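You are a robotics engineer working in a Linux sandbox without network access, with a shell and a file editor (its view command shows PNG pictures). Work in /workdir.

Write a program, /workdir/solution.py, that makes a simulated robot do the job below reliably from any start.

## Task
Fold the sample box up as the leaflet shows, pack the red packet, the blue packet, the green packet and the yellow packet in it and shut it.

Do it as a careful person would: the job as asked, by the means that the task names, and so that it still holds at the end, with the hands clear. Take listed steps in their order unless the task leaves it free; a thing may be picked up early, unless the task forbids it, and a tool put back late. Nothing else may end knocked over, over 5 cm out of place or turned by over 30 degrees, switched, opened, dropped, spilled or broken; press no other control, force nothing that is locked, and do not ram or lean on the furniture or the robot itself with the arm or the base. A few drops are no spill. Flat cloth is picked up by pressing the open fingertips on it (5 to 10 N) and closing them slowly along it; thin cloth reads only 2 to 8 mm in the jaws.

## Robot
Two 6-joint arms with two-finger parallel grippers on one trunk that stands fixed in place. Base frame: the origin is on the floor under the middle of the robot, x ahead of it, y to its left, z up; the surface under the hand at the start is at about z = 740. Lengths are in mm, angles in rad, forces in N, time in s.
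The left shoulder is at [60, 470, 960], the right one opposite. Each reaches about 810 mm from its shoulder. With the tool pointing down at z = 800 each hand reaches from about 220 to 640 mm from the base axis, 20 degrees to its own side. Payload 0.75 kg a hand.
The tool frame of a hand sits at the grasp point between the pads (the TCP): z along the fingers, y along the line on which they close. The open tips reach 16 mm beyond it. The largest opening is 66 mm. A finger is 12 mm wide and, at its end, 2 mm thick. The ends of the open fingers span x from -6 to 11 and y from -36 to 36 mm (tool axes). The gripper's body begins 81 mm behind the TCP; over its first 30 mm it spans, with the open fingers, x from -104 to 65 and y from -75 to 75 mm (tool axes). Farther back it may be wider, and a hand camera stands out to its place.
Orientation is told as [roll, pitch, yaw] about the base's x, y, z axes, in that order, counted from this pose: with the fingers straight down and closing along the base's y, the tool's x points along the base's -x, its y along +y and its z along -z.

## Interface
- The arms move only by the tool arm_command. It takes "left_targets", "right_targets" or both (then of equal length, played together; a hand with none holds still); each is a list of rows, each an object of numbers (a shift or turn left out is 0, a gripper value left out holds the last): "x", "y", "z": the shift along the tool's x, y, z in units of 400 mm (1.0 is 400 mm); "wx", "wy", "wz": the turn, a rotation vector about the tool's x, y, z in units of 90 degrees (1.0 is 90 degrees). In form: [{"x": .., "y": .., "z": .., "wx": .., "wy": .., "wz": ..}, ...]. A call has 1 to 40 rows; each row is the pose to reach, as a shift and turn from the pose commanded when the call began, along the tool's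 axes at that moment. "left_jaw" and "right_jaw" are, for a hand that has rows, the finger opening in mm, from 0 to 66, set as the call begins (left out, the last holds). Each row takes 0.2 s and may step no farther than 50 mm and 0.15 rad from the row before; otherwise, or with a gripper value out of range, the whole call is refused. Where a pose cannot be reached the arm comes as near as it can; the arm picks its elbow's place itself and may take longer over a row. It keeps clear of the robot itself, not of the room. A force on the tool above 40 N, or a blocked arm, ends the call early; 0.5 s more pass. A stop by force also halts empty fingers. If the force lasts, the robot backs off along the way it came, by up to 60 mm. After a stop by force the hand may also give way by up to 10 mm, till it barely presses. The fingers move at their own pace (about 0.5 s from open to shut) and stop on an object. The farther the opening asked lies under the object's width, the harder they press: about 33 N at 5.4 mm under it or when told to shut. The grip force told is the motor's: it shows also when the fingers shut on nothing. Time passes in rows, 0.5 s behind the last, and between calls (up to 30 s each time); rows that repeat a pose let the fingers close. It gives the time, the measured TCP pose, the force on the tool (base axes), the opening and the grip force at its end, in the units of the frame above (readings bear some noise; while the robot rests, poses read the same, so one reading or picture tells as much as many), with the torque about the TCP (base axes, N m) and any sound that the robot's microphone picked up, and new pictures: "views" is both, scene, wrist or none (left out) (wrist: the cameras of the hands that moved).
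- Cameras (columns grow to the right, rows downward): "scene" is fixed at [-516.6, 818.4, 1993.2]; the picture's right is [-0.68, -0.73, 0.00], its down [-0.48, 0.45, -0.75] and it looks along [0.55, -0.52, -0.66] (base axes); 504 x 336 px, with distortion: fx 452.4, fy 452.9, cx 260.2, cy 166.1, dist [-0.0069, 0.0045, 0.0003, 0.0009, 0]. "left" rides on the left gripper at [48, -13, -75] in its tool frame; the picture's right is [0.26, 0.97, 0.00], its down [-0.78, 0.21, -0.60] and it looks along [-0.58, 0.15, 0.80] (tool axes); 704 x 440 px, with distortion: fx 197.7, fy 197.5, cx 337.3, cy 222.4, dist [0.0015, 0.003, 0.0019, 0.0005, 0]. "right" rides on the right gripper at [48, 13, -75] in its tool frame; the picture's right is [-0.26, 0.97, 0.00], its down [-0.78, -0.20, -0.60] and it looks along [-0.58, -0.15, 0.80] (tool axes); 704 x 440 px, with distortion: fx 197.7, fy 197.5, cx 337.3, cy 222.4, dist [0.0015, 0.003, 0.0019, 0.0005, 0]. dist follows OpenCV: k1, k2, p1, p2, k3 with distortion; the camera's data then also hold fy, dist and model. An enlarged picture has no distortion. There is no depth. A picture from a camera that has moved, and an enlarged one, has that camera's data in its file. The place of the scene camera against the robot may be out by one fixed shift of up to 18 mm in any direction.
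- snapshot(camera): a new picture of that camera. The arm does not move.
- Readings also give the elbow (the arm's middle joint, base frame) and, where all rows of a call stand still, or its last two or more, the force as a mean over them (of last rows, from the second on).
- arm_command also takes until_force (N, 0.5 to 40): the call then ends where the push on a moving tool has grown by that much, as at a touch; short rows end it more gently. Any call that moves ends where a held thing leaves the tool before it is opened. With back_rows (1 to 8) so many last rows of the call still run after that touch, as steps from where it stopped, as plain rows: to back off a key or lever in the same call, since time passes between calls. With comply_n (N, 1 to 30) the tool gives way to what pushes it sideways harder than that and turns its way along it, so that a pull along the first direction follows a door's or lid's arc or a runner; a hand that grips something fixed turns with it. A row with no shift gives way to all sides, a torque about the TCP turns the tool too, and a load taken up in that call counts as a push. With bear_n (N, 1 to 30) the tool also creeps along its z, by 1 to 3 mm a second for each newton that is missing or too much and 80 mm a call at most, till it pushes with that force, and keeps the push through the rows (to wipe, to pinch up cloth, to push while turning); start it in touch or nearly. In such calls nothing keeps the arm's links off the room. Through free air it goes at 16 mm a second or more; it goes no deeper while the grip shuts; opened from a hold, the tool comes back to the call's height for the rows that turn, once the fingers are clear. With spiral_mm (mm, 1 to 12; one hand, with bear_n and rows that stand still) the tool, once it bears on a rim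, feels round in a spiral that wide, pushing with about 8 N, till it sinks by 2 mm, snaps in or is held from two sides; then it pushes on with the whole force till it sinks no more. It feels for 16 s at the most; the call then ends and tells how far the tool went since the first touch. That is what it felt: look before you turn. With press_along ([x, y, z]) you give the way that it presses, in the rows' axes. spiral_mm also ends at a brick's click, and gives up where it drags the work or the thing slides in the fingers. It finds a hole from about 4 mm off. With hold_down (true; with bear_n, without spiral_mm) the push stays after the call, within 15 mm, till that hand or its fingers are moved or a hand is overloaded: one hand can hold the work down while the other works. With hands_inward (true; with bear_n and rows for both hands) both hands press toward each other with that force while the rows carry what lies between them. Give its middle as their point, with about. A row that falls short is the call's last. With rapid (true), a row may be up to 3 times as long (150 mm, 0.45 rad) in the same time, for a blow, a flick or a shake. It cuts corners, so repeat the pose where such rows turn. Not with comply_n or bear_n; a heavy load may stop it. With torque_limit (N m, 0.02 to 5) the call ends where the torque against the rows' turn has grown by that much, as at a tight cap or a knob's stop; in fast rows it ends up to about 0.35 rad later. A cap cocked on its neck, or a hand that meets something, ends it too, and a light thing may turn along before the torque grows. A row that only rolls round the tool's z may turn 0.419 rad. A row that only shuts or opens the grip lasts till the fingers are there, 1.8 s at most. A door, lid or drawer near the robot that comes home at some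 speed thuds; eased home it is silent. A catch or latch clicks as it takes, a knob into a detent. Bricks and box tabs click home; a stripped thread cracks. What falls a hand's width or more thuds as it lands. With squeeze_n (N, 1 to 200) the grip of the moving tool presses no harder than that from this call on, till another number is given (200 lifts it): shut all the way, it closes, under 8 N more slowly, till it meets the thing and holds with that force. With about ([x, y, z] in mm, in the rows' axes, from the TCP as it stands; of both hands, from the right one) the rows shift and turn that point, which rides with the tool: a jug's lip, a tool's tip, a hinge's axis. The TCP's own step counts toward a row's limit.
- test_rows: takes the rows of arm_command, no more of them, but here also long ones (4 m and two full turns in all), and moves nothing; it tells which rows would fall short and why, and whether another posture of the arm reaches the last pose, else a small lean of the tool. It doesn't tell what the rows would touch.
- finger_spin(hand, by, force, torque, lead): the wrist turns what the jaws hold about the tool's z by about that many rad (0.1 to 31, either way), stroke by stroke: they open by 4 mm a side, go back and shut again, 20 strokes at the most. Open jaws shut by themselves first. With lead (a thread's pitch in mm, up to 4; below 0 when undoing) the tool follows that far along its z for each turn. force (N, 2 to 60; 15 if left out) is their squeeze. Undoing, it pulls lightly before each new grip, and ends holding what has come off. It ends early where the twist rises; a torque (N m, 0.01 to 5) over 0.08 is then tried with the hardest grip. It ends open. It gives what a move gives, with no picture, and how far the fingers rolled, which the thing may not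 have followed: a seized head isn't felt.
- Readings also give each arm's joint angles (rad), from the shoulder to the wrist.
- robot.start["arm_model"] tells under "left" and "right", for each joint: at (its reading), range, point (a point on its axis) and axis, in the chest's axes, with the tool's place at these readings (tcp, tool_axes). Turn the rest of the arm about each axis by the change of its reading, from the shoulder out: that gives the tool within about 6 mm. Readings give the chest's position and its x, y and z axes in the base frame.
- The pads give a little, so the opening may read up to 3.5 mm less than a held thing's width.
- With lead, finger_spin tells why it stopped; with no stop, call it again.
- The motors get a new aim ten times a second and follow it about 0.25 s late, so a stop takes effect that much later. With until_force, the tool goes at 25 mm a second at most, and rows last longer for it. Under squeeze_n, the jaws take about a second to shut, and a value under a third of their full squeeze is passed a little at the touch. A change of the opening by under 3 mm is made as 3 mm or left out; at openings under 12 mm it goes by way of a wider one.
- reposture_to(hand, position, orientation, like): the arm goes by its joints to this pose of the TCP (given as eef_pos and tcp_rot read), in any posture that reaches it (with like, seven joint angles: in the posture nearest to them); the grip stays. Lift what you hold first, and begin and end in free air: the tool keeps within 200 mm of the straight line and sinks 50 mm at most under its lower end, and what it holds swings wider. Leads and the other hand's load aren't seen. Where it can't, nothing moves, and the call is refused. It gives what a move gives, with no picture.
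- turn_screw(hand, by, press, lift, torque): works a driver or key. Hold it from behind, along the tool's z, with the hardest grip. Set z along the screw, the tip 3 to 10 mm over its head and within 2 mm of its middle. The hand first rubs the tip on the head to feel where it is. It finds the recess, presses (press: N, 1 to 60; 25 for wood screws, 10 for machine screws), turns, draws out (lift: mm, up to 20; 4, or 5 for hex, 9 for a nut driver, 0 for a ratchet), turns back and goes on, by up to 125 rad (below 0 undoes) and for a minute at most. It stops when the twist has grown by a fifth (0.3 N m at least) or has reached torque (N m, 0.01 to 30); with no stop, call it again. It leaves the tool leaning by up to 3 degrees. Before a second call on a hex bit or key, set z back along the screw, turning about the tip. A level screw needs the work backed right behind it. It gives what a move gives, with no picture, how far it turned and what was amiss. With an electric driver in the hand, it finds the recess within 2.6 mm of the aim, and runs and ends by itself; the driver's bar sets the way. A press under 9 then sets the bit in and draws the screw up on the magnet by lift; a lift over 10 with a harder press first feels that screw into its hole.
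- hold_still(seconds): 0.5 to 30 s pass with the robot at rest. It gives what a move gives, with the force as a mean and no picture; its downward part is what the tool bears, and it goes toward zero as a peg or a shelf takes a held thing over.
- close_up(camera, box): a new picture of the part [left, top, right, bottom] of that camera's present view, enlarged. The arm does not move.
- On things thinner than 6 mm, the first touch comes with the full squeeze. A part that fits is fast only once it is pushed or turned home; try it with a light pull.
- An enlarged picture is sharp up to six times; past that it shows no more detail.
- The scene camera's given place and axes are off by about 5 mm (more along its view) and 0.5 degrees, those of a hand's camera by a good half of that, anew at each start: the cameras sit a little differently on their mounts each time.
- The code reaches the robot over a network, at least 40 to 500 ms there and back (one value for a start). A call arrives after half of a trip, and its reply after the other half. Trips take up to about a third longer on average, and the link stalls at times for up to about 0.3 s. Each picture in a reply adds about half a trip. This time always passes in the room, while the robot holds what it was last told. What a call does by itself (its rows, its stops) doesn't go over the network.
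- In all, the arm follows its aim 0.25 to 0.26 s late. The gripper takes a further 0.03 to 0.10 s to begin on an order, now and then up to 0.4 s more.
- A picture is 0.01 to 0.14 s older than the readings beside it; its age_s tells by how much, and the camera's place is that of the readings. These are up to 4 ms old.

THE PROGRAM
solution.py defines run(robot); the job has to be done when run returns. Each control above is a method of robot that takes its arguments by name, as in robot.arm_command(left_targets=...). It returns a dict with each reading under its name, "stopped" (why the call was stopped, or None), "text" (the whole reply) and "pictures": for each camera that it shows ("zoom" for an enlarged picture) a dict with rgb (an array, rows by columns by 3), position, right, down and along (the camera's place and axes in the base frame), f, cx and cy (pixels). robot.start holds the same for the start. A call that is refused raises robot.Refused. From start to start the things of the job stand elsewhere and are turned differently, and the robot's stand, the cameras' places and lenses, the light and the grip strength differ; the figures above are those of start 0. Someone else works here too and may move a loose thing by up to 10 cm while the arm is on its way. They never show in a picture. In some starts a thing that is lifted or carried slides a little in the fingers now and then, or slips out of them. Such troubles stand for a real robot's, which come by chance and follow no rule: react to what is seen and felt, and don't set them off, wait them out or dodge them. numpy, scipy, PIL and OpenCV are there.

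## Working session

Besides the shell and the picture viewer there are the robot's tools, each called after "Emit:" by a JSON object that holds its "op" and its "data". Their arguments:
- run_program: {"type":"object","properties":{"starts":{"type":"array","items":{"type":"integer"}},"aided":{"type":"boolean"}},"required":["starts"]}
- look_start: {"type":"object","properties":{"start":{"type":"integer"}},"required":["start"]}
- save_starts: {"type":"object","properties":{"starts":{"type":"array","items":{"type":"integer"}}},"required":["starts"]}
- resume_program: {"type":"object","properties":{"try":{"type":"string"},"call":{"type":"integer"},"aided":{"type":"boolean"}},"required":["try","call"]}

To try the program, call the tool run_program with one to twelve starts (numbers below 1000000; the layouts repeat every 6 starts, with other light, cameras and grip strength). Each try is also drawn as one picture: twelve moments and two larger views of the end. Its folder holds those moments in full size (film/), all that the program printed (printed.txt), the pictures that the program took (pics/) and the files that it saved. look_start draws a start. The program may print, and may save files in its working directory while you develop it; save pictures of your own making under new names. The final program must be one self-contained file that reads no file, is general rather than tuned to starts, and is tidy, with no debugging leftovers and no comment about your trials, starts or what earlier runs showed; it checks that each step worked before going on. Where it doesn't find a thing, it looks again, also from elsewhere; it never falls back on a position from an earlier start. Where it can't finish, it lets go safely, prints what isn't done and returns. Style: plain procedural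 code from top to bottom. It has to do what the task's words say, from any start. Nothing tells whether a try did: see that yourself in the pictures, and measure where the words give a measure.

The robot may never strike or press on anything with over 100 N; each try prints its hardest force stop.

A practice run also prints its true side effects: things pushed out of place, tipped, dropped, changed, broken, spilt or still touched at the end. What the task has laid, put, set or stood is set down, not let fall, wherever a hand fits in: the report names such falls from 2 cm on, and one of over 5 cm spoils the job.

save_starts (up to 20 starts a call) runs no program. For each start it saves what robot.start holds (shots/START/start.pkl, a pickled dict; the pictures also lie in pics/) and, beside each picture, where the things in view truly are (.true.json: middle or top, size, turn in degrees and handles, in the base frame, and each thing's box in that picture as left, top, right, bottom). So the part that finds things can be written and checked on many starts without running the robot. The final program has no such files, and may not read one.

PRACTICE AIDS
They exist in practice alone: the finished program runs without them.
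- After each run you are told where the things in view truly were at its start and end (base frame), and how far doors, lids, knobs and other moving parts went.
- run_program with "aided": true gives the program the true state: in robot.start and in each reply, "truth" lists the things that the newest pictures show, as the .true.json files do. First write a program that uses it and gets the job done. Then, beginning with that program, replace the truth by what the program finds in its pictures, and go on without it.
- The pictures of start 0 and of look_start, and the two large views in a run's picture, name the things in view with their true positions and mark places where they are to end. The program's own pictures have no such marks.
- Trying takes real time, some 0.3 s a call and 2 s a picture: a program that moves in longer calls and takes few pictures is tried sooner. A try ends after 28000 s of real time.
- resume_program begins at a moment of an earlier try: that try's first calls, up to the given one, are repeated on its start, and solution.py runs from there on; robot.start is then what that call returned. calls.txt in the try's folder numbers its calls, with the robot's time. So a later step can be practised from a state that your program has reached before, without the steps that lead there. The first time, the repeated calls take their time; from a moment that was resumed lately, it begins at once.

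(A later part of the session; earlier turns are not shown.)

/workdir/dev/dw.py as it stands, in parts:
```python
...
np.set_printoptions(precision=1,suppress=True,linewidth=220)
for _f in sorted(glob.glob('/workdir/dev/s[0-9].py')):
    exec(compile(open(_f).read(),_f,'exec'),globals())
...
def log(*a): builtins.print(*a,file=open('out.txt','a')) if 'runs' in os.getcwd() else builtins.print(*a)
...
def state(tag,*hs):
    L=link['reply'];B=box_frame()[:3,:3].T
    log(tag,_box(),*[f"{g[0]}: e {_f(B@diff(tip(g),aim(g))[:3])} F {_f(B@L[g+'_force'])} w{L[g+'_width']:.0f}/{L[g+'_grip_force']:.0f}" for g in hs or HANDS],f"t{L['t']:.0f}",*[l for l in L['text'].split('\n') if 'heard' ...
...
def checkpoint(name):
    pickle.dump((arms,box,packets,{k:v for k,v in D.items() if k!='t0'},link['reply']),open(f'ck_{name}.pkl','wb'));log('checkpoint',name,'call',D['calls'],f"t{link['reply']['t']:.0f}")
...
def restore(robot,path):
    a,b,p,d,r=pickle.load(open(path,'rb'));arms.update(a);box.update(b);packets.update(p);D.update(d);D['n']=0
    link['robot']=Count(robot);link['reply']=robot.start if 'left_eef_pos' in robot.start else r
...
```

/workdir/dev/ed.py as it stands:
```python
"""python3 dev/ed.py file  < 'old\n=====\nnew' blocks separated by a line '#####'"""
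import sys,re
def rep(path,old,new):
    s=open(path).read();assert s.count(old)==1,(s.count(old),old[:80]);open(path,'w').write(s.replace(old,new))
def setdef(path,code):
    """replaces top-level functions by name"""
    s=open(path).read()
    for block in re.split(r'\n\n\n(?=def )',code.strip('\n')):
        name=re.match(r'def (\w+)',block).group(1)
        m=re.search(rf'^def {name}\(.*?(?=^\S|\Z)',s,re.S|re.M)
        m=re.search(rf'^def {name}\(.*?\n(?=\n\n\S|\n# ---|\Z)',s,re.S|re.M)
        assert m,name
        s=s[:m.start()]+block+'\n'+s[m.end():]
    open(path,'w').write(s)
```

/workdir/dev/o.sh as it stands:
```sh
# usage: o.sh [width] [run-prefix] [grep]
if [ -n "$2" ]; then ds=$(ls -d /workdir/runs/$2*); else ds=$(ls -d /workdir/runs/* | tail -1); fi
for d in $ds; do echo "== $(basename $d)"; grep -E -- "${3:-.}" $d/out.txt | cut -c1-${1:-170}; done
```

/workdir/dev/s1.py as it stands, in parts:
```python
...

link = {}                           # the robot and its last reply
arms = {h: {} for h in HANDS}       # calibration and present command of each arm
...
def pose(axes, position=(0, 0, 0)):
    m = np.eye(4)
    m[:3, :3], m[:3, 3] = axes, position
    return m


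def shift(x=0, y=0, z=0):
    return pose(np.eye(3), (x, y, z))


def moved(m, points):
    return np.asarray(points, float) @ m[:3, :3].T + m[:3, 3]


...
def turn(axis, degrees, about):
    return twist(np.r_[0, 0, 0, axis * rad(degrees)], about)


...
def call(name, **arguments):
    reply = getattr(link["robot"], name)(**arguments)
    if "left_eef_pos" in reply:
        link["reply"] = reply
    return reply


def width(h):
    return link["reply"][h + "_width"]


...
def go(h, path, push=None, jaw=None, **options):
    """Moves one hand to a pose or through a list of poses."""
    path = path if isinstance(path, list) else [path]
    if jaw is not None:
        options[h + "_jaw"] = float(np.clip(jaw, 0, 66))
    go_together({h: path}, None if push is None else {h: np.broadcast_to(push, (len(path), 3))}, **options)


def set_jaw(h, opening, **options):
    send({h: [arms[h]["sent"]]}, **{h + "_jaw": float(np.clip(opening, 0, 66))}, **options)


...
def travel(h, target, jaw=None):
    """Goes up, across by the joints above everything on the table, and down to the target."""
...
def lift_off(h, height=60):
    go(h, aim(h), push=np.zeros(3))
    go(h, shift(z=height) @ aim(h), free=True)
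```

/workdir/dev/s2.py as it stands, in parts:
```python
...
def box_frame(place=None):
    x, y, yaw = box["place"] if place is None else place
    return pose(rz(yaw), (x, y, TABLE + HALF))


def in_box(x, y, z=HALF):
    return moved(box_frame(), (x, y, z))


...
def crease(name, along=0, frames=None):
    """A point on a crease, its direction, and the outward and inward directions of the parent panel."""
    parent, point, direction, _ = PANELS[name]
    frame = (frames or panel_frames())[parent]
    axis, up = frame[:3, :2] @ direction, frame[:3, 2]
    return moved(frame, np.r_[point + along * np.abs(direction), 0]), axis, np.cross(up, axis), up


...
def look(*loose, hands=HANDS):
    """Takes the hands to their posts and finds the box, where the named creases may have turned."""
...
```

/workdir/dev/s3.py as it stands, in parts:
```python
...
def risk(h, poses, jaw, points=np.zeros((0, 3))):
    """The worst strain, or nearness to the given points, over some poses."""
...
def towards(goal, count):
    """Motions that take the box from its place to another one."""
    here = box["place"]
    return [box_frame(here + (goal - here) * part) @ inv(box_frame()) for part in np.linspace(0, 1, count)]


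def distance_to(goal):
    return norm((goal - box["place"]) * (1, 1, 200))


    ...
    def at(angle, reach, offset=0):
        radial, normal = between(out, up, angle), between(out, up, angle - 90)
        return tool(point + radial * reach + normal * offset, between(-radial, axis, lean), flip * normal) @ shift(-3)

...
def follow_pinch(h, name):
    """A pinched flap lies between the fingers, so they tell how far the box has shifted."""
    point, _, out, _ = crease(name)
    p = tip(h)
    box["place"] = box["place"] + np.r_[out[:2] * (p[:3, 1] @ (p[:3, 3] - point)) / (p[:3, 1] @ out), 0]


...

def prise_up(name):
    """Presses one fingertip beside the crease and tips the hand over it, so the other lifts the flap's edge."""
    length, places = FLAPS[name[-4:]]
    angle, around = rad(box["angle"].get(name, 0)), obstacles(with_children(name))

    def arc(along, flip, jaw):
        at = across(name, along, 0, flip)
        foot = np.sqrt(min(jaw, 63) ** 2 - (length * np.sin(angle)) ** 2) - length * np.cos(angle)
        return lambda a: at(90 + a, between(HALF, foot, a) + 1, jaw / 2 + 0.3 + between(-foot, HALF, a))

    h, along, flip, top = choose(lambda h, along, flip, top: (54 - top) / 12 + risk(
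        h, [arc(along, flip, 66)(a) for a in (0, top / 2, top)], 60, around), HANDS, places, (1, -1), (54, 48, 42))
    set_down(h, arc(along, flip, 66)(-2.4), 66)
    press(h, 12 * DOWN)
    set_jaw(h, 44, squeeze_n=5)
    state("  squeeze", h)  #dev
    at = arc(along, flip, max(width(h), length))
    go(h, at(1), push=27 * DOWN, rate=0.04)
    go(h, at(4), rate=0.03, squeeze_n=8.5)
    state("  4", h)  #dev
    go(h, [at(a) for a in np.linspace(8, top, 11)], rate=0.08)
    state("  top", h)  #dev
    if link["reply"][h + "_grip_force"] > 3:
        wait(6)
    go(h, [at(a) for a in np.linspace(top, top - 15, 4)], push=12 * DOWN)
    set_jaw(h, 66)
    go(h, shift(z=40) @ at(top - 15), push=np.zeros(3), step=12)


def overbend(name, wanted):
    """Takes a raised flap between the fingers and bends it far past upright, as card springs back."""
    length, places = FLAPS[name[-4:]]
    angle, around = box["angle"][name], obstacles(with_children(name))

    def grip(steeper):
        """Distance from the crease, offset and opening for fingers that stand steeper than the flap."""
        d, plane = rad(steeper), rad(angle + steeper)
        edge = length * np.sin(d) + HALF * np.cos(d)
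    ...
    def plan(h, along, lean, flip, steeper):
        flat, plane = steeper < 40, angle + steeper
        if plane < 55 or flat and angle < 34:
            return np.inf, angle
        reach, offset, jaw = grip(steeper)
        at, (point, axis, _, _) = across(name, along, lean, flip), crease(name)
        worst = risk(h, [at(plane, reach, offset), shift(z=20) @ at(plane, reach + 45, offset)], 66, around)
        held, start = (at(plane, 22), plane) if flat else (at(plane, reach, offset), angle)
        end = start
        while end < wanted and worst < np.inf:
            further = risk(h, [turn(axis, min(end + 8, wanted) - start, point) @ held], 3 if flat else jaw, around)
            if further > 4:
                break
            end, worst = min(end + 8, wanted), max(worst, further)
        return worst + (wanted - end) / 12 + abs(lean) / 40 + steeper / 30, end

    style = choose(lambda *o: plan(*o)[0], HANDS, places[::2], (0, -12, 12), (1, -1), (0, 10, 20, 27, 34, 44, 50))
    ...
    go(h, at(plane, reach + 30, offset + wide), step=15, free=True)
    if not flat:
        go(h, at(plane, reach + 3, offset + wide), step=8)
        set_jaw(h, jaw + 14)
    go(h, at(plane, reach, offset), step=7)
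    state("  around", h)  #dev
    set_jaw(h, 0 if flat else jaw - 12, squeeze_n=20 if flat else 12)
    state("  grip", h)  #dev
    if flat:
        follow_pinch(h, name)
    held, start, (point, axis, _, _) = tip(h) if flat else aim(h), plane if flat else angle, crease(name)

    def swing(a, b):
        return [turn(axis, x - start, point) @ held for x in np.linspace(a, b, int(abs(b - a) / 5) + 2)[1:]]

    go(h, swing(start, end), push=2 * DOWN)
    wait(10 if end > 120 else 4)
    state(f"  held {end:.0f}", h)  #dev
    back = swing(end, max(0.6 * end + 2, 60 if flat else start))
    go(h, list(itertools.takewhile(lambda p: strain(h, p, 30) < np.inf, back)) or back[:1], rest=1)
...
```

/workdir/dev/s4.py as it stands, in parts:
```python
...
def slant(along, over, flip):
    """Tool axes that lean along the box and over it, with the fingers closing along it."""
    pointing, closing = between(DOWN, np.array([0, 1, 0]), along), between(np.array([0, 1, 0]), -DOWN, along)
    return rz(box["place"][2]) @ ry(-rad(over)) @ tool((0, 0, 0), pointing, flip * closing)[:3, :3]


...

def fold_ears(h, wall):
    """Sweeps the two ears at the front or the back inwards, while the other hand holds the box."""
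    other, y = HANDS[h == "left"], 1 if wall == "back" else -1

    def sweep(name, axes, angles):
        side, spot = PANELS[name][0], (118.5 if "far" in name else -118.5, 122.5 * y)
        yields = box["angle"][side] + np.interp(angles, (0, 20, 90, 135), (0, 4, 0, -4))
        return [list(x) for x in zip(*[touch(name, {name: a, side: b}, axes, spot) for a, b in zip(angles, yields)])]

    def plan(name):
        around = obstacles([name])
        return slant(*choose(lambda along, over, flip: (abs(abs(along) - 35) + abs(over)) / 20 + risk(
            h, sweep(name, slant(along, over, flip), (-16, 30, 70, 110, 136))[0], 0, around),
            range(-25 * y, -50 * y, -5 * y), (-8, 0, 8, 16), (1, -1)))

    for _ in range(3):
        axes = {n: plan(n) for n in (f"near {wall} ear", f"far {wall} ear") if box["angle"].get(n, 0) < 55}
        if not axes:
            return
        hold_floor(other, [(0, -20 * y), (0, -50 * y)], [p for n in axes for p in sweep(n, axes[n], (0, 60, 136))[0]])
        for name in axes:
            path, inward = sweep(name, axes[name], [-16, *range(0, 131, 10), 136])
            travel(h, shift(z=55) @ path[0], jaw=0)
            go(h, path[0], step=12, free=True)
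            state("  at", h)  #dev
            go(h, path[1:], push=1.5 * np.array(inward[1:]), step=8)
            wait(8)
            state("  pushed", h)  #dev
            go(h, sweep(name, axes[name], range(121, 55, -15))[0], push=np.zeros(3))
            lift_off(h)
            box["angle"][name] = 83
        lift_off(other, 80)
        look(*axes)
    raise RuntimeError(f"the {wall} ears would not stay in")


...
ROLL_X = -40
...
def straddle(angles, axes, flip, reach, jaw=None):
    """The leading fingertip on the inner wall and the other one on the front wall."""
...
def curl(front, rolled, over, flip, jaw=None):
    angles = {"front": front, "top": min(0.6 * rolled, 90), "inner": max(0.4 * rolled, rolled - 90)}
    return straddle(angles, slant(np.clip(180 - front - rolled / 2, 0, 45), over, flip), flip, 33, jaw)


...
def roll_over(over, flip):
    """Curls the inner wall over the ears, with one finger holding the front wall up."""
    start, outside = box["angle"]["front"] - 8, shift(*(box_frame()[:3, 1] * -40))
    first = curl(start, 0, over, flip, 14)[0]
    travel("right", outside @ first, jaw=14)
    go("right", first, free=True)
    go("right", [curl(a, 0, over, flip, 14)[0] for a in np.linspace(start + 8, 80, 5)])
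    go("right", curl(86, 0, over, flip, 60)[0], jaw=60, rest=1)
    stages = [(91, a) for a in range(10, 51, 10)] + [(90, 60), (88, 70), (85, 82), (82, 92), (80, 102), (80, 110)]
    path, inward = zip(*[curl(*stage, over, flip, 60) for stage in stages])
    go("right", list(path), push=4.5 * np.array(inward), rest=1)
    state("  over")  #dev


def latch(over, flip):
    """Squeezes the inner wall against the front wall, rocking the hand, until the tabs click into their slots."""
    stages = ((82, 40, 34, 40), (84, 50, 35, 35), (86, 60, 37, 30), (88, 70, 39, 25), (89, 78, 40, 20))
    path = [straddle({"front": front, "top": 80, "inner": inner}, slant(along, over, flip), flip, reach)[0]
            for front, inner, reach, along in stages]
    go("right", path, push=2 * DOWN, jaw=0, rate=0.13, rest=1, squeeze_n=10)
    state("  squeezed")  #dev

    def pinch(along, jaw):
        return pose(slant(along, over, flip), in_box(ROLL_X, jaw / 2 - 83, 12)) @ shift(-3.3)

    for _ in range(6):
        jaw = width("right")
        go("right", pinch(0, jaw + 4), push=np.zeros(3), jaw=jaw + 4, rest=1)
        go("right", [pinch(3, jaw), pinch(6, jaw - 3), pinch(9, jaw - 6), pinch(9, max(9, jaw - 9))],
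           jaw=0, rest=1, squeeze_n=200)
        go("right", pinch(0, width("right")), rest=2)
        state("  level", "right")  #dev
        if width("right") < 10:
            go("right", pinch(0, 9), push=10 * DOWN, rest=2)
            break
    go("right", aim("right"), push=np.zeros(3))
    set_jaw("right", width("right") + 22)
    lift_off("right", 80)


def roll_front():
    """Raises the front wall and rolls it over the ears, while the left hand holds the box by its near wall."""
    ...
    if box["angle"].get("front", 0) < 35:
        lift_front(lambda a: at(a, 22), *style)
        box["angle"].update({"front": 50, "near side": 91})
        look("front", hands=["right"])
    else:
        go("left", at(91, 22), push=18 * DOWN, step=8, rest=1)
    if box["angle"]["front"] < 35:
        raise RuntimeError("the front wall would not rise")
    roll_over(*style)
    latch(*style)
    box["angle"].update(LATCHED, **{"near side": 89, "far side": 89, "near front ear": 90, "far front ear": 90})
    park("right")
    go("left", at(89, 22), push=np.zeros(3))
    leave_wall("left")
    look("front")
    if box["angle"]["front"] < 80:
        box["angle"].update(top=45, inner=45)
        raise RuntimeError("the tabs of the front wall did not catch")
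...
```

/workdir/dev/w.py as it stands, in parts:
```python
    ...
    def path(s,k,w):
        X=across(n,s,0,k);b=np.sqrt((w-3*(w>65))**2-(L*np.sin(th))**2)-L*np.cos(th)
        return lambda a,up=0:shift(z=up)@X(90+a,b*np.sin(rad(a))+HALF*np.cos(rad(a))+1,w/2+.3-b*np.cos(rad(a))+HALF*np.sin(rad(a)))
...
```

```bash
cd /workdir; for s in 7 11; do sh dev/o.sh 190 056_start$s 'look|side' | sed -n '1,/checkpoint sides/p' | grep look | cut -c1-75; sh dev/o.sh 200 056_start$s | sed -n '/checkpoint ears/,$p' | grep -v '^    \|File\|\^' ; done
```

```text
look err 0.0,0.0,0.0  | 0.06 |  box 414,0,2 c37 t114 r82 cpu4
look err 0.1,-1.1,0.4  | 0.02 |  box 420,110,20 c55 t159 r120 cpu5
look err 0.1,-1.2,0.1  | 0.02 |  box 419,110,20 c69 t194 r152 cpu5
look err 0.5,-0.2,0.2  | 0.03 | ns=39 box 426,111,20 c86 t241 r199 cpu5
look err 0.1,-0.6,-0.1  | 0.01 | ns=81 nfe=-1 nbe=-1 box 412,100,20 c98 t28
look err 1.2,-0.6,-0.1  | 0.03 |  box 410,102,20 c112 t321 r271 cpu6
look err 1.3,-0.4,-0.5 fs-2 | 0.02 | fs=33 box 401,101,21 c127 t365 r307 cp
look err 0.8,-0.3,-0.2  | 0.06 | fs=66 box 412,102,21 c143 t406 r342 cpu7
look err 1.1,-0.5,0.2  | 0.02 | fs=80 box 410,101,20 c155 t445 r378 cpu7
look err 0.8,-0.5,-0.1  | 0.0 |  box 417,41,0 c165 t470 r396 cpu8
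checkpoint ears call 213 t633
  choose roll_front (0, 1) 0.0
  choose roll_front (50, -10, 1) 2.4
  wall ns=79 box 416,41,0 l: e 0,-0,1 F -3,3,2 w2/30 t653
  tilted ns=81 box 417,40,-1 z759 tilt8 l: e -0,-0,-0 F -1,0,-3 w2/30 r: e 1,2,2 F -3,-1,2 w32/0 t663
  lowered ns=90 front=6 top=3 inner=3 box 417,40,0 l: e 1,-1,1 F -2,3,19 w2/30 r: e 3,-3,-1 F 2,0,-1 w32/0 t670
  lifted nfe=90 ffe=92 front=91 top=10 inner=8 box 417,40,0 r: e -2,3,-1 F -4,-8,-1 w32/1 t679
look err 1.1,-2.4,-0.2 fs+5 nfe-6 nbe-5 | 0.0 | nfe=88 ffe=80 front=50 top=1 inner=1 box 417,40,0 c230 t688 r604 cpu9
  over fs=90 nfe=89 ffe=99 front=83 top=89 inner=12 box 417,39,0 l: e 2,-2,1 F -1,1,19 w2/30 r: e -4,4,-1 F -2,1,6 w61/2 t705
  squeezed fs=92 front=87 top=78 inner=40 box 417,39,0 l: e 3,-1,1 F -1,2,18 w2/30 r: e 3,9,15 F -4,-7,15 w47/8 t707
  level ns=91 fs=87 ffe=89 front=82 top=52 inner=71 box 417,39,0 r: e 3,-5,1 F -6,-9,2 w47/24 t714
  level fs=80 ffe=87 front=79 top=18 inner=68 box 418,41,0 r: e 6,-6,-0 F -5,-10,3 w41/29 t719
  level front=77 top=10 inner=59 box 419,41,0 r: e 6,-7,0 F -3,-8,2 w32/26 t724
  level fs=80 ffe=90 front=90 top=-23 inner=37 box 419,42,0 z742 tilt1 r: e 6,0,5 F -1,-3,3 w5/30 t729
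  search wide 0.338
look err 6.0,-1.9,0.9 ns+7 fs+8 nfe+4 ffe+9 nbe-5 front-3 top+74 inner+63 | 0.34 | ns=82 nfe=86 ffe=80 front=51 top=6 box 419,41,0 c261 t762 r694 cpu10
Traceback (most recent call last):
RuntimeError: the tabs of the front wall did not catch
look err 0.0,0.0,0.0  | 0.02 |  box 434,31,5 c37 t106 r78 cpu4
look err 0.3,0.1,-0.5  | 0.05 |  box 416,112,21 c55 t143 r112 cpu5
look err -0.5,0.2,0.4  | 0.06 | ns=30 box 422,114,20 c70 t181 r149 cpu5
look err -0.0,-0.2,-0.4  | 0.07 | ns=65 box 414,112,21 c84 t215 r179 cpu5
look err -0.1,-0.4,0.0  | 0.05 | ns=81 nfe=-1 nbe=-1 box 414,112,21 c96 t25
look err 0.1,-0.6,-0.6  | 0.03 |  box 404,112,22 c110 t288 r245 cpu6
look err -0.1,0.1,-0.6  | 0.04 | fs=66 box 414,114,22 c124 t320 r276 cpu7
look err -0.0,-0.2,-0.0  | 0.04 | fs=81 fbe=-1 box 416,116,21 c136 t355 r30
look err 0.9,0.4,0.3  | 0.04 |  box 414,44,0 c146 t378 r324 cpu7
checkpoint ears call 194 t524
  choose roll_front (0, 1) 0.0
  choose roll_front (50, -10, 1) 2.4
  wall ns=79 box 414,44,0 l: e 2,1,-0 F -2,3,1 w2/32 t543
  tilted ns=82 front=-5 back=-1 box 413,43,0 z762 tilt7 l: e -1,0,-2 F 1,-1,-5 w2/32 r: e 1,1,-1 F -3,-1,4 w32/1 t552
  lowered ns=92 front=6 top=3 inner=2 back=0 box 411,45,1 l: e -0,1,-1 F -1,4,18 w2/32 r: e 3,-3,-1 F 3,-0,-0 w32/0 t557
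  lifted nfe=90 ffe=92 front=91 top=9 inner=7 box 411,44,1 r: e -3,2,-0 F -3,-7,-0 w32/1 t566
look err 1.0,-1.5,-0.6 fs+6 nfe-6 | 0.0 | nfe=88 ffe=82 front=50 top=1 inner=1 box 411,44,1 c211 t574 r522 cpu9
  over fs=90 nfe=89 ffe=99 front=82 top=90 inner=12 box 411,43,0 l: e -0,0,-1 F -1,2,18 w2/32 r: e -5,3,-0 F -2,0,5 w61/2 t588
  squeezed fs=92 front=86 top=73 inner=47 box 411,44,0 l: e 0,1,-1 F -2,1,17 w2/32 r: e 1,8,14 F -6,-7,17 w46/8 t590
  level fs=81 ffe=88 front=84 top=6 inner=19 box 415,48,1 r: e 6,-1,4 F -3,-5,3 w8/32 t595
  search wide 0.36
look err 4.5,0.2,0.5 ns+8 fs+8 nfe+6 ffe+8 front-3 top+48 inner+78 | 0.36 | ns=81 fs=80 nfe=84 ffe=82 front=51 top=32 inner=22 box 413,44,1 c233 t625 r585 cpu10
Traceback (most recent call last):
RuntimeError: the tabs of the front wall did not catch
```

```bash
cd /workdir; cat > /tmp/e.py <<'EOF'
import sys;sys.path.insert(0,'/workdir/dev')
from ed import *
p='/workdir/dev/s3.py'
rep(p,'def prise_up(name):','def prise_up(name, squeeze):')
rep(p,'''    go(h, at(1), push=27 * DOWN, rate=0.04)
    go(h, at(4), rate=0.03, squeeze_n=8.5)
''','''    go(h, at(0), push=30 * DOWN, rate=0.04)
    go(h, at(2), rate=0.02, squeeze_n=squeeze)
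''')
rep(p,'''    state("  4", h)  #dev
    go(h, [at(a) for a in np.linspace(8, top, 11)], rate=0.08)''','''    state(f"  N{squeeze}", h)  #dev
    go(h, [at(a) for a in np.linspace(6, top, 12)], rate=0.08)''')
rep(p,'def overbend(name, wanted):','def overbend(name, wanted, place):')
rep(p,'''        held, start = (at(plane, 22), plane) if flat else (at(plane, reach, offset), angle)
        end = start
        while end < wanted and worst < np.inf:
            further = risk(h, [turn(axis, min(end + 8, wanted) - start, point) @ held], 3 if flat else jaw, around)
            if further > 4:
                break
            end, worst = min(end + 8, wanted), max(worst, further)
''','''        held, start = (at(plane, 22), plane) if flat else (at(plane, reach, offset), angle)
        end, slide = start, towards(place, 2)[flat]
        while end < wanted and worst < np.inf:
            p = slide @ turn(axis, min(end + 8, wanted) - start, point) @ held
            further = risk(h, [p], 3 if flat else jaw, moved(slide, around))
            if further > 4:
                break
            end, worst = min(end + 8, wanted), max(worst, further)
''')
rep(p,'''    if flat:
        follow_pinch(h, name)
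    held, start, (point, axis, _, _) = tip(h) if flat else aim(h), plane if flat else angle, crease(name)
''','''    held, start = aim(h), angle
    if flat:
        follow_pinch(h, name)
        point, axis, _, _ = crease(name)
        start = np.clip(90, plane, end)
        upright = turn(axis, start - plane, point) @ tip(h)
        go(h, [turn(axis, (start - plane) / 2, point) @ tip(h)]
           + [m @ upright for m in towards(place, int(distance_to(place) / 10) + 2)], push=2 * DOWN)
        held, box["place"] = aim(h), place
    point, axis, _, _ = crease(name)
''')
setdef(p,'''
def stand_up(name, wanted, place):
    """Folds a side, a wing or the tuck until it stands nearly upright by itself."""
    squeezes = itertools.cycle((10.5, 12, 9, 13.5))
    for _ in range(12):
        before, bent = box["angle"].get(name, 0), 0
        if before < 15:
            prise_up(name, next(squeezes))
        else:
            bent = overbend(name, wanted, place)
        look(name)
        log(name, f"{before:.0f} -> {box['angle'][name]:.0f}")  #dev
        if box["angle"][name] > 70 and (bent > wanted - 5 or before > 70):
            return
    raise RuntimeError(f"the {name} would not stand up")
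''')
p='/workdir/dev/s4.py'
rep(p,'''    other, y = HANDS[h == "left"], 1 if wall == "back" else -1
''','''    other, (y, top) = HANDS[h == "left"], (1, 136) if wall == "back" else (-1, EAR_TOP)
''')
rep(p,"(-16, 30, 70, 110, 136))","np.linspace(-16, top, 5))")
rep(p,"(0, 60, 136)","(0, 60, top)")
rep(p,"[-16, *range(0, 131, 10), 136]","[-16, *range(0, top, 10), top]")
rep(p,"range(121, 55, -15)","np.linspace(top, 0.42 * top, 6)")
rep(p,'box["angle"][name] = 83','box["angle"][name] = 0.6 * top')
rep(p,'if box["angle"].get(n, 0) < 55}','if box["angle"].get(n, 0) < 45}')
rep(p,'def fold_ears(h, wall):','EAR_TOP = 108\n\n\ndef fold_ears(h, wall):')
rep(p,'''    go("right", list(path), push=4.5 * np.array(inward), rest=1)
    state("  over")  #dev''','''    for a, b in ((0, 4), (4, 6), (6, 8), (8, 11)):
        go("right", list(path[a:b]), push=4.5 * np.array(inward[a:b]))
        state("  over", "right")  #dev''')
EOF
python3 /tmp/e.py; cat > solution.py <<'EOF'
import sys; sys.path.insert(0,'/workdir/dev')
from dw import *
@guarded
def run(robot):
    restore(robot,'/workdir/runs/056_start11/ck_sides.pkl')
    fold_ears('right','front');fold_ears('left','back');checkpoint('ears')
    roll_front();checkpoint('front')
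EOF
grep checkpoint runs/056_start11/out.txt runs/056_start7/out.txt
```

```text
runs/056_start11/out.txt:checkpoint cal call 37 t106
runs/056_start11/out.txt:checkpoint A call 55 t143
runs/056_start11/out.txt:checkpoint sides call 146 t378
runs/056_start11/out.txt:checkpoint ears call 194 t524
runs/056_start11/out.txt:    roll_front();checkpoint('front')
runs/056_start7/out.txt:checkpoint cal call 37 t114
runs/056_start7/out.txt:checkpoint A call 55 t159
runs/056_start7/out.txt:checkpoint sides call 165 t470
runs/056_start7/out.txt:checkpoint ears call 213 t633
runs/056_start7/out.txt:    roll_front();checkpoint('front')
```

Emit:
{"op": "resume_program", "data": {"try": "056_start11", "call": 146, "aided": true}}

```text
start 11: the program ran to its end; ended at 575 s after 65 calls; force stops 0; side effects: sample box left side is still touched; picture: runs/057_start11/film.png
truly, at the start (base frame, mm): sample box middle [434.0, 31.0, 741.0], turned 5.0 degrees; red packet middle [390.0, -234.0, 753.0], turned 2.0 degrees; sample box inside top [434.0, 33.0, 743.0], turned 5.0 degrees; blue packet middle [394.0, -327.0, 753.0], turned -23.0 degrees; green packet middle [519.0, -279.0, 753.0], turned 6.0 degrees; yellow packet middle [525.0, -378.0, 753.0], turned 19.0 degrees; sample box left side middle [308.0, 20.0, 741.0], turned to 0.0 degrees (shut 90.0, open 0.0); sample box left back ear middle [298.0, 126.0, 741.0], turned to 0.0 degrees (shut 90.0, open 0.0); sample box left front ear middle [317.0, -87.0, 741.0], turned to -0.0 degrees (shut 90.0, open 0.0); sample box back wall middle [424.0, 137.0, 741.0], turned to -0.0 degrees (shut 90.0, open 0.0); sample box front wall middle [443.0, -75.0, 741.0], turned to -0.0 degrees (shut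 90.0, open 0.0); sample box wall top middle [446.0, -104.0, 741.0], turned to -0.0 degrees (shut 90.0, open 0.0); sample box inner wall middle [448.0, -131.0, 741.0], turned to -0.0 degrees (shut 90.0, open 0.0); sample box right side middle [560.0, 42.0, 741.0], turned to 0.0 degrees (shut 90.0, open 0.0); sample box left lid wing middle [299.0, 232.0, 741.0], turned to 0.0 degrees (shut 90.0, open 0.0); sample box lid middle [415.0, 239.0, 741.0], turned to 0.0 degrees (shut 90.0, open 0.0)
truly, at the end (base frame, mm): sample box middle [413.0, 46.0, 741.0], turned 1.0 degrees; red packet middle [390.0, -234.0, 753.0], turned 2.0 degrees; sample box inside top [413.0, 47.0, 743.0], turned 1.0 degrees; blue packet middle [394.0, -327.0, 753.0], turned -23.0 degrees; yellow packet middle [525.0, -378.0, 753.0], turned 19.0 degrees; sample box left back ear middle [339.0, 126.0, 766.0], turned to 82.7 degrees (shut 90.0, open 0.0); sample box left side middle [312.0, 44.0, 767.0], turned to 90.9 degrees (shut 90.0, open 0.0); sample box back wall middle [412.0, 152.0, 742.0], turned to 0.0 degrees (shut 90.0, open 0.0); sample box left front ear middle [340.0, -45.0, 766.0], turned to 66.7 degrees (shut 90.0, open 0.0); sample box left lid wing middle [294.0, 255.0, 742.0], turned to 0.1 degrees (shut 90.0, open 0.0); sample box right back ear middle [494.0, 129.0, 773.0], turned to 80.7 degrees (shut 90.0, open 0.0); sample box lid middle [411.0, 254.0, 742.0], turned to -0.0 degrees (shut 90.0, open 0.0); sample box front wall middle [415.0, -61.0, 743.0], turned to 3.3 degrees (shut 90.0, open 0.0); sample box right side middle [522.0, 47.0, 766.0], turned to 74.2 degrees (shut 90.0, open 0.0); sample box wall top middle [415.0, -89.0, 746.0], turned to 24.4 degrees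 (shut 90.0, open 0.0); sample box right front ear middle [497.0, -44.0, 773.0], turned to 65.8 degrees (shut 90.0, open 0.0)
truly, parts that move: sample box left side turns from 90 (shut) to 0 (open) degrees: 0 at the start, 0 to 136.4 on the way, 90.9 at the end; sample box left back ear turns from 90 (shut) to 0 (open) degrees: 0 at the start, -2.8 to 140 on the way, 82.7 at the end; sample box left front ear turns from 90 (shut) to 0 (open) degrees: -0 at the start, -2.7 to 114.2 on the way, 66.7 at the end; sample box back wall turns from 90 (shut) to 0 (open) degrees: -0 at the start, -2 to 0.3 on the way, 0 at the end; sample box front wall turns from 90 (shut) to 0 (open) degrees: -0 at the start, -5.4 to 5.5 on the way, 3.3 at the end; sample box wall top turns from 90 (shut) to 0 (open) degrees: -0 at the start, -0.9 to 24.4 on the way, 24.4 at the end; sample box inner wall turns from 90 (shut) to 0 (open) degrees: -0 at the start, -1 to 2.9 on the way, -1 at the end; sample box right side turns from 90 (shut) to 0 (open) degrees: 0 at the start, 0 to 135.9 on the way, 74.2 at the end
```

```bash
cd /workdir; sh dev/o.sh 190 | grep -v 'choose\|  at\|  hold'
```

```text
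== 057_start11
  pushed nfe=114 box 414,44,0 r: e -2,4,2 F -2,-4,2 w0/25 t411
  pushed fs=80 ffe=113 box 414,44,0 r: e -1,4,2 F -3,-3,3 w0/25 t434
look err 1.1,-0.4,0.3 nfe-2 ffe-2 | 0.05 | fs=79 ffe=66 box 413,45,0 c170 t453 r431 cpu1
  pushed ns=75 nbe=140 box 414,46,0 l: e -2,-3,-0 F -2,1,2 w0/6 t484
  pushed fs=74 fbe=137 box 414,46,0 l: e 2,-1,2 F -3,3,2 w0/6 t508
look err 0.4,-0.5,0.4 ns+4 fs+5 nfe-2 ffe-2 nbe-4 | 0.05 | fbe=81 box 413,45,0 c194 t525 r524 cpu2
checkpoint ears call 194 t525
  wall ns=78 box 415,45,1 l: e 2,-0,-1 F -0,1,1 w2/32 t543
  tilted ns=82 front=-5 top=-1 back=-1 box 415,45,0 z762 tilt7 l: e -1,-0,-2 F 1,-1,-5 w2/32 r: e 1,1,-2 F -4,-2,2 w32/1 t552
  lowered ns=90 front=5 top=3 inner=3 back=0 box 413,47,1 l: e -1,0,-1 F -4,4,19 w2/31 r: e 3,-3,-1 F 2,1,-1 w32/0 t557
  lifted ns=91 front=3 top=24 inner=-1 box 413,46,1 r: e -8,8,1 F -3,-4,-0 w32/0 t566
look err 1.7,-2.8,0.0 fs+4 nfe-2 ffe-2 nbe-4 front+16 top-24 | 0.01 |  box 413,46,1 c211 t574 r589 cpu2
Traceback (most recent call last):
  File "/workdir/dev/dw.py", line 61, in run
    try: f(robot)
         ~^^^^^^^
  File "solution.py", line 7, in run
    roll_front();checkpoint('front')
    ~~~~~~~~~~^^
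  File "/workdir/dev/s4.py", line 190, in roll_front
    raise RuntimeError("the front wall would not rise")
RuntimeError: the front wall would not rise
```

```bash
cd /workdir; cat > /tmp/e.py <<'EOF'
import sys;sys.path.insert(0,'/workdir/dev')
from ed import *
p='/workdir/dev/s4.py'
rep(p,'''    other, (y, top) = HANDS[h == "left"], (1, 136) if wall == "back" else (-1, EAR_TOP)
''','''    other, y, top = HANDS[h == "left"], 1 if wall == "back" else -1, 138
''')
rep(p,'EAR_TOP = 108\n\n\n','')
rep(p,'[(90, 60), (88, 70), (85, 82), (82, 92), (80, 102), (80, 110)]','[(90, 60), (90, 70), (89, 82), (89, 92), (88, 102), (88, 110)]')
rep(p,'((82, 40, 34, 40), (84, 50, 35, 35), (86, 60, 37, 30), (88, 70, 39, 25), (89, 78, 40, 20))','((89, 40, 34, 40), (90, 50, 35, 35), (90, 60, 37, 30), (90, 70, 39, 25), (90, 78, 40, 20))')
EOF
python3 /tmp/e.py
cat > solution.py <<'EOF'
import sys; sys.path.insert(0,'/workdir/dev')
from dw import *
@guarded
def run(robot):
    t=robot.start['t'];restore(robot,'/workdir/runs/056_start%d/ck_ears.pkl'%(11 if t<600 else 7))
    roll_front();checkpoint('front')
EOF
```

```text
(no output)
```

Emit:
{"op": "resume_program", "data": {"try": "056_start11", "call": 194, "aided": true}}

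```text
start 11: the program ran to its end; ended at 632 s after 45 calls; force stops 0; side effects: none; picture: runs/058_start11/film.png
truly, at the start (base frame, mm): sample box middle [434.0, 31.0, 741.0], turned 5.0 degrees; red packet middle [390.0, -234.0, 753.0], turned 2.0 degrees; sample box inside top [434.0, 33.0, 743.0], turned 5.0 degrees; blue packet middle [394.0, -327.0, 753.0], turned -23.0 degrees; green packet middle [519.0, -279.0, 753.0], turned 6.0 degrees; yellow packet middle [525.0, -378.0, 753.0], turned 19.0 degrees; sample box left side middle [308.0, 20.0, 741.0], turned to 0.0 degrees (shut 90.0, open 0.0); sample box left back ear middle [298.0, 126.0, 741.0], turned to 0.0 degrees (shut 90.0, open 0.0); sample box left front ear middle [317.0, -87.0, 741.0], turned to -0.0 degrees (shut 90.0, open 0.0); sample box back wall middle [424.0, 137.0, 741.0], turned to -0.0 degrees (shut 90.0, open 0.0); sample box front wall middle [443.0, -75.0, 741.0], turned to -0.0 degrees (shut 90.0, open 0.0); sample box wall top middle [446.0, -104.0, 741.0], turned to -0.0 degrees (shut 90.0, open 0.0); sample box inner wall middle [448.0, -131.0, 741.0], turned to -0.0 degrees (shut 90.0, open 0.0); sample box right side middle [560.0, 42.0, 741.0], turned to 0.0 degrees (shut 90.0, open 0.0); sample box left lid wing middle [299.0, 232.0, 741.0], turned to 0.0 degrees (shut 90.0, open 0.0); sample box lid middle [415.0, 239.0, 741.0], turned to 0.0 degrees (shut 90.0, open 0.0)
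truly, at the end (base frame, mm): sample box middle [414.0, 44.0, 742.0], turned 1.0 degrees; red packet middle [390.0, -234.0, 753.0], turned 2.0 degrees; sample box inside top [414.0, 46.0, 743.0], turned 1.0 degrees; blue packet middle [394.0, -327.0, 753.0], turned -23.0 degrees; yellow packet middle [525.0, -378.0, 753.0], turned 19.0 degrees; sample box inner wall middle [415.0, -66.0, 812.0], turned to 18.2 degrees (shut 90.0, open 0.0); sample box wall top middle [415.0, -69.0, 784.0], turned to 28.8 degrees (shut 90.0, open 0.0); sample box front wall middle [415.0, -53.0, 761.0], turned to 51.3 degrees (shut 90.0, open 0.0); sample box left front ear middle [339.0, -38.0, 771.0], turned to 83.8 degrees (shut 90.0, open 0.0); sample box right front ear middle [493.0, -37.0, 771.0], turned to 81.7 degrees (shut 90.0, open 0.0); sample box lid flap middle [410.0, 350.0, 742.0], turned to 0.1 degrees (shut 90.0, open 0.0); sample box lid middle [412.0, 253.0, 741.0], turned to 0.0 degrees (shut 90.0, open 0.0); sample box left lid wing middle [295.0, 254.0, 742.0], turned to 0.3 degrees (shut 90.0, open 0.0); sample box right lid wing middle [528.0, 257.0, 742.0], turned to 0.1 degrees (shut 90.0, open 0.0); sample box left side middle [309.0, 43.0, 766.0], turned to 81.4 degrees (shut 90.0, open 0.0); sample box right side middle [520.0, 46.0, 766.0], turned to 79.6 degrees (shut 90.0, open 0.0)
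truly, parts that move: sample box left side turns from 90 (shut) to 0 (open) degrees: 0 at the start, 0 to 91.7 on the way, 81.4 at the end; sample box left back ear turns from 90 (shut) to 0 (open) degrees: 0 at the start, -1.1 to 139.1 on the way, 82 at the end; sample box left front ear turns from 90 (shut) to 0 (open) degrees: -0 at the start, -1.1 to 141.7 on the way, 83.8 at the end; sample box back wall turns from 90 (shut) to 0 (open) degrees: -0 at the start, -2 to 0.5 on the way, -0 at the end; sample box front wall turns from 90 (shut) to 0 (open) degrees: -0 at the start, -5.4 to 90.8 on the way, 51.3 at the end; sample box wall top turns from 90 (shut) to 0 (open) degrees: -0 at the start, -0.8 to 85.5 on the way, 28.8 at the end; sample box inner wall turns from 90 (shut) to 0 (open) degrees: -0 at the start, -0.2 to 41.6 on the way, 18.2 at the end; sample box right side turns from 90 (shut) to 0 (open) degrees: 0 at the start, 0 to 91.6 on the way, 79.6 at the end
```

```bash
cd /workdir; sh dev/o.sh 190 | grep -v 'choose\|  at\|  hold\|^    \|File'
```

```text
== 058_start11
  wall ns=79 box 413,43,0 l: e 1,-0,-0 F -3,1,0 w2/32 t542
  tilted ns=82 front=-4 back=-1 box 413,43,0 z762 tilt7 l: e -0,0,-1 F 0,-1,-5 w2/32 r: e 1,1,-1 F -3,-1,4 w32/1 t551
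  lowered ns=92 front=6 top=3 inner=2 back=0 box 412,45,1 l: e -0,1,-1 F -4,4,19 w2/33 r: e 3,-3,-1 F 2,0,-0 w32/0 t557
  lifted nfe=90 ffe=92 front=90 top=9 inner=7 box 411,44,1 r: e -3,2,0 F -2,-6,1 w32/2 t565
look err 1.3,-1.5,-0.6 fs+6 nfe-6 | 0.0 | nfe=88 ffe=82 front=50 top=1 inner=1 box 411,44,1 c211 t574 r217 cpu1
  over fs=75 nfe=95 ffe=97 front=91 top=29 inner=13 box 412,44,1 r: e -4,2,-1 F -5,-7,4 w60/0 t586
  over fs=76 ffe=102 top=45 box 412,44,1 r: e -4,3,-0 F -3,-5,6 w60/0 t587
  over fs=81 ffe=106 top=62 box 412,44,1 r: e -4,3,0 F -5,-3,7 w60/1 t588
  over fs=90 nfe=90 ffe=105 front=90 top=86 box 412,44,1 r: e -5,4,2 F -5,-1,5 w61/2 t589
  squeezed fs=92 ffe=100 top=78 inner=42 box 412,44,1 l: e 1,1,-1 F -1,2,18 w2/32 r: e 0,10,13 F -5,-5,13 w48/8 t591
  level fs=81 ffe=87 front=78 top=35 inner=36 box 414,47,1 r: e 5,-5,-1 F -4,-8,-0 w36/32 t596
  level ffe=89 front=85 top=3 inner=18 box 415,47,1 z743 tilt1 r: e 5,-1,5 F -2,-4,3 w7/32 t600
  search wide 0.4263959390862944
look err 0.3,0.4,-0.3 ns+8 fs+9 nfe+6 ffe+8 front-2 top+51 inner+82 | 0.42 | ns=81 fs=80 nfe=84 ffe=82 front=51 top=29 box 414,44,1 c239 t631 r298 cpu2
Traceback (most recent call last):
RuntimeError: the tabs of the front wall did not catch
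```

```bash
cd /workdir; cat > /tmp/e.py <<'EOF'
import sys;sys.path.insert(0,'/workdir/dev')
from ed import *
p='/workdir/dev/s4.py'
setdef(p,'''
def roll_over(over, flip):
    """Curls the inner wall over the ears and down into the box, with one finger holding the front wall up."""
    start, outside = box["angle"]["front"] - 8, shift(*(box_frame()[:3, 1] * -40))
    first = curl(start, 0, over, flip, 14)[0]
    travel("right", outside @ first, jaw=14)
    go("right", first, free=True)
    go("right", [curl(a, 0, over, flip, 14)[0] for a in np.linspace(start + 8, 80, 5)])
    go("right", curl(86, 0, over, flip, 60)[0], jaw=60, rest=1)
    path, inward = zip(*[curl(90, a, over, flip, 60) for a in range(10, 111, 10)])
    closing = [straddle({"front": 90, "top": 80, "inner": 40 + 2 * k}, slant(40 - k, over, flip), flip, 34 + 0.3 * k)[0]
               for k in range(0, 21, 5)]
    for begin in (0, 4, 4, 4):
        go("right", list(path[begin:]), push=4.5 * np.array(inward[begin:]), rest=1)
        state("  over", "right")  #dev
        go("right", closing, push=2 * DOWN, jaw=0, rate=0.13, rest=1, squeeze_n=10)
        state("  squeezed", "right")  #dev
        if width("right") < 41:
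            return
        # An ear that is caught under the inner wall springs free when the wall is let up.
        go("right", [closing[0], *path[:3:-2], curl(76, 40, over, flip, 60)[0]], push=np.zeros(3), jaw=60, rest=2)
        state("  backed", "right")  #dev
    raise RuntimeError("the front wall would not roll over the ears")


def latch(over, flip):
    """Squeezes the inner wall against the front wall, rocking the hand, until the tabs click into their slots."""
    def pinch(along, jaw):
        return pose(slant(along, over, flip), in_box(ROLL_X, jaw / 2 - 83, 12)) @ shift(-3.3)

    for _ in range(6):
        jaw = width("right")
        go("right", pinch(0, jaw + 4), push=np.zeros(3), jaw=jaw + 4, rest=1)
        go("right", [pinch(3, jaw), pinch(6, jaw - 3), pinch(9, jaw - 6), pinch(9, max(9, jaw - 9))],
           jaw=0, rest=1, squeeze_n=200)
        go("right", pinch(0, width("right")), rest=2)
        state("  level", "right")  #dev
        if width("right") < 10:
            go("right", pinch(0, 9), push=10 * DOWN, rest=2)
            break
    go("right", aim("right"), push=np.zeros(3))
    set_jaw("right", width("right") + 22)
    lift_off("right", 80)
''')
EOF
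python3 /tmp/e.py
```

```text
(no output)
```

Emit:
{"op": "resume_program", "data": {"try": "056_start11", "call": 194, "aided": true}}

```text
start 11: the program ran to its end; ended at 632 s after 44 calls; force stops 0; side effects: none; picture: runs/059_start11/film.png
truly, at the start (base frame, mm): sample box middle [434.0, 31.0, 741.0], turned 5.0 degrees; red packet middle [390.0, -234.0, 753.0], turned 2.0 degrees; sample box inside top [434.0, 33.0, 743.0], turned 5.0 degrees; blue packet middle [394.0, -327.0, 753.0], turned -23.0 degrees; green packet middle [519.0, -279.0, 753.0], turned 6.0 degrees; yellow packet middle [525.0, -378.0, 753.0], turned 19.0 degrees; sample box left side middle [308.0, 20.0, 741.0], turned to 0.0 degrees (shut 90.0, open 0.0); sample box left back ear middle [298.0, 126.0, 741.0], turned to 0.0 degrees (shut 90.0, open 0.0); sample box left front ear middle [317.0, -87.0, 741.0], turned to -0.0 degrees (shut 90.0, open 0.0); sample box back wall middle [424.0, 137.0, 741.0], turned to -0.0 degrees (shut 90.0, open 0.0); sample box front wall middle [443.0, -75.0, 741.0], turned to -0.0 degrees (shut 90.0, open 0.0); sample box wall top middle [446.0, -104.0, 741.0], turned to -0.0 degrees (shut 90.0, open 0.0); sample box inner wall middle [448.0, -131.0, 741.0], turned to -0.0 degrees (shut 90.0, open 0.0); sample box right side middle [560.0, 42.0, 741.0], turned to 0.0 degrees (shut 90.0, open 0.0); sample box left lid wing middle [299.0, 232.0, 741.0], turned to 0.0 degrees (shut 90.0, open 0.0); sample box lid middle [415.0, 239.0, 741.0], turned to 0.0 degrees (shut 90.0, open 0.0)
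truly, at the end (base frame, mm): sample box middle [416.0, 39.0, 742.0], turned 1.0 degrees; red packet middle [390.0, -234.0, 753.0], turned 2.0 degrees; sample box inside top [416.0, 41.0, 743.0], turned 1.0 degrees; blue packet middle [394.0, -327.0, 753.0], turned -23.0 degrees; yellow packet middle [525.0, -378.0, 753.0], turned 19.0 degrees; sample box inner wall middle [416.0, -48.0, 794.0], turned to 59.6 degrees (shut 90.0, open 0.0); sample box wall top middle [417.0, -73.0, 784.0], turned to 53.2 degrees (shut 90.0, open 0.0); sample box front wall middle [417.0, -58.0, 761.0], turned to 51.6 degrees (shut 90.0, open 0.0); sample box left front ear middle [341.0, -43.0, 769.0], turned to 84.5 degrees (shut 90.0, open 0.0); sample box lid flap middle [413.0, 344.0, 742.0], turned to 0.1 degrees (shut 90.0, open 0.0); sample box lid middle [414.0, 247.0, 741.0], turned to 0.1 degrees (shut 90.0, open 0.0); sample box left side middle [312.0, 38.0, 767.0], turned to 84.0 degrees (shut 90.0, open 0.0); sample box left lid wing middle [298.0, 249.0, 742.0], turned to 0.2 degrees (shut 90.0, open 0.0); sample box right lid wing middle [530.0, 251.0, 742.0], turned to 0.1 degrees (shut 90.0, open 0.0); sample box right side middle [520.0, 40.0, 767.0], turned to 84.4 degrees (shut 90.0, open 0.0); sample box left back ear middle [338.0, 120.0, 769.0], turned to 82.0 degrees (shut 90.0, open 0.0)
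truly, parts that move: sample box left side turns from 90 (shut) to 0 (open) degrees: 0 at the start, 0 to 91.6 on the way, 84 at the end; sample box left back ear turns from 90 (shut) to 0 (open) degrees: 0 at the start, 0 to 82.1 on the way, 82 at the end; sample box left front ear turns from 90 (shut) to 0 (open) degrees: -0 at the start, -0 to 90.1 on the way, 84.5 at the end; sample box back wall turns from 90 (shut) to 0 (open) degrees: -0 at the start, -2 to 0.5 on the way, -0.1 at the end; sample box front wall turns from 90 (shut) to 0 (open) degrees: -0 at the start, -5.6 to 90.6 on the way, 51.6 at the end; sample box wall top turns from 90 (shut) to 0 (open) degrees: -0 at the start, -0.9 to 97.6 on the way, 53.2 at the end; sample box inner wall turns from 90 (shut) to 0 (open) degrees: -0 at the start, -0.2 to 109.5 on the way, 59.6 at the end; sample box right side turns from 90 (shut) to 0 (open) degrees: 0 at the start, 0 to 91.6 on the way, 84.4 at the end
```

```bash
cd /workdir; sh dev/o.sh 190 | grep -v 'choose\|  at\|  hold\|^    \|File' | tail -n +7
```

```text
  over fs=92 nfe=90 ffe=100 front=90 top=92 inner=12 box 412,44,0 r: e -5,2,-1 F -6,-4,7 w60/1 t587
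STOP stopped in row 6 (right hand): the held thing left the tool; the commanded pose is now the measured one []
  squeezed fs=90 ffe=90 front=89 top=98 inner=61 box 413,45,1 r: e 2,0,1 F -0,-2,3 w23/9 t593
  level fs=88 top=79 inner=89 box 414,46,2 r: e 4,2,9 F -7,-10,2 w15/30 t597
  level front=90 top=70 inner=109 box 414,46,1 r: e 4,1,9 F -7,-10,5 w9/28 t601
look err -0.1,-0.0,-0.6 ns+5 fs+4 nfe+5 ffe+7 top+27 inner+40 | 0.1 | ns=84 fs=84 nfe=84 ffe=83 front=52 top=53 inner=60 box 416,39,1 c238 t631 r147 cpu1
Traceback (most recent call last):
RuntimeError: the tabs of the front wall did not catch
```

```bash
cd /workdir; cat > /tmp/e.py <<'EOF'
import sys;sys.path.insert(0,'/workdir/dev')
from ed import *
rep('/workdir/dev/s1.py','''        link["reply"] = reply
''','''        link["reply"] = reply
        link["clicks"] += sum(line.count("click") for line in reply["text"].split("\\n") if line.startswith("heard"))
''')
rep('/workdir/dev/s1.py','''link = {}                           # the robot and its last reply''','''link = {"clicks": 0}                # the robot, its last reply and the clicks that it has heard''')
p='/workdir/dev/s4.py'
setdef(p,'''
def latch(over, flip):
    """Squeezes the inner wall against the front wall, rocking the hand, until the tabs click into their slots."""
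    def pinch(along, jaw):
        return pose(slant(along, over, flip), in_box(ROLL_X, jaw / 2 - 83, 12)) @ shift(-3.3)

    for _ in range(8):
        jaw = width("right")
        go("right", pinch(0, jaw + 4), push=np.zeros(3), jaw=jaw + 4, rest=1)
        state("  eased", "right")  #dev
        go("right", [pinch(3 * k, max(9, jaw + 3 - 3 * k)) for k in range(1, 5)], jaw=0, rest=1, squeeze_n=200)
        state("  rolled", "right")  #dev
        go("right", pinch(-4 if width("right") < 13 else 0, width("right")), rest=2)
        state("  level", "right")  #dev
        if link["clicks"] >= 2:
            break
    go("right", pinch(0, width("right")), push=np.zeros(3))
    set_jaw("right", width("right") + 22)
    lift_off("right", 80)
''')
rep(p,'''    roll_over(*style)
''','''    link["clicks"] = 0
    roll_over(*style)
''')
EOF
python3 /tmp/e.py
```

```text
(no output)
```

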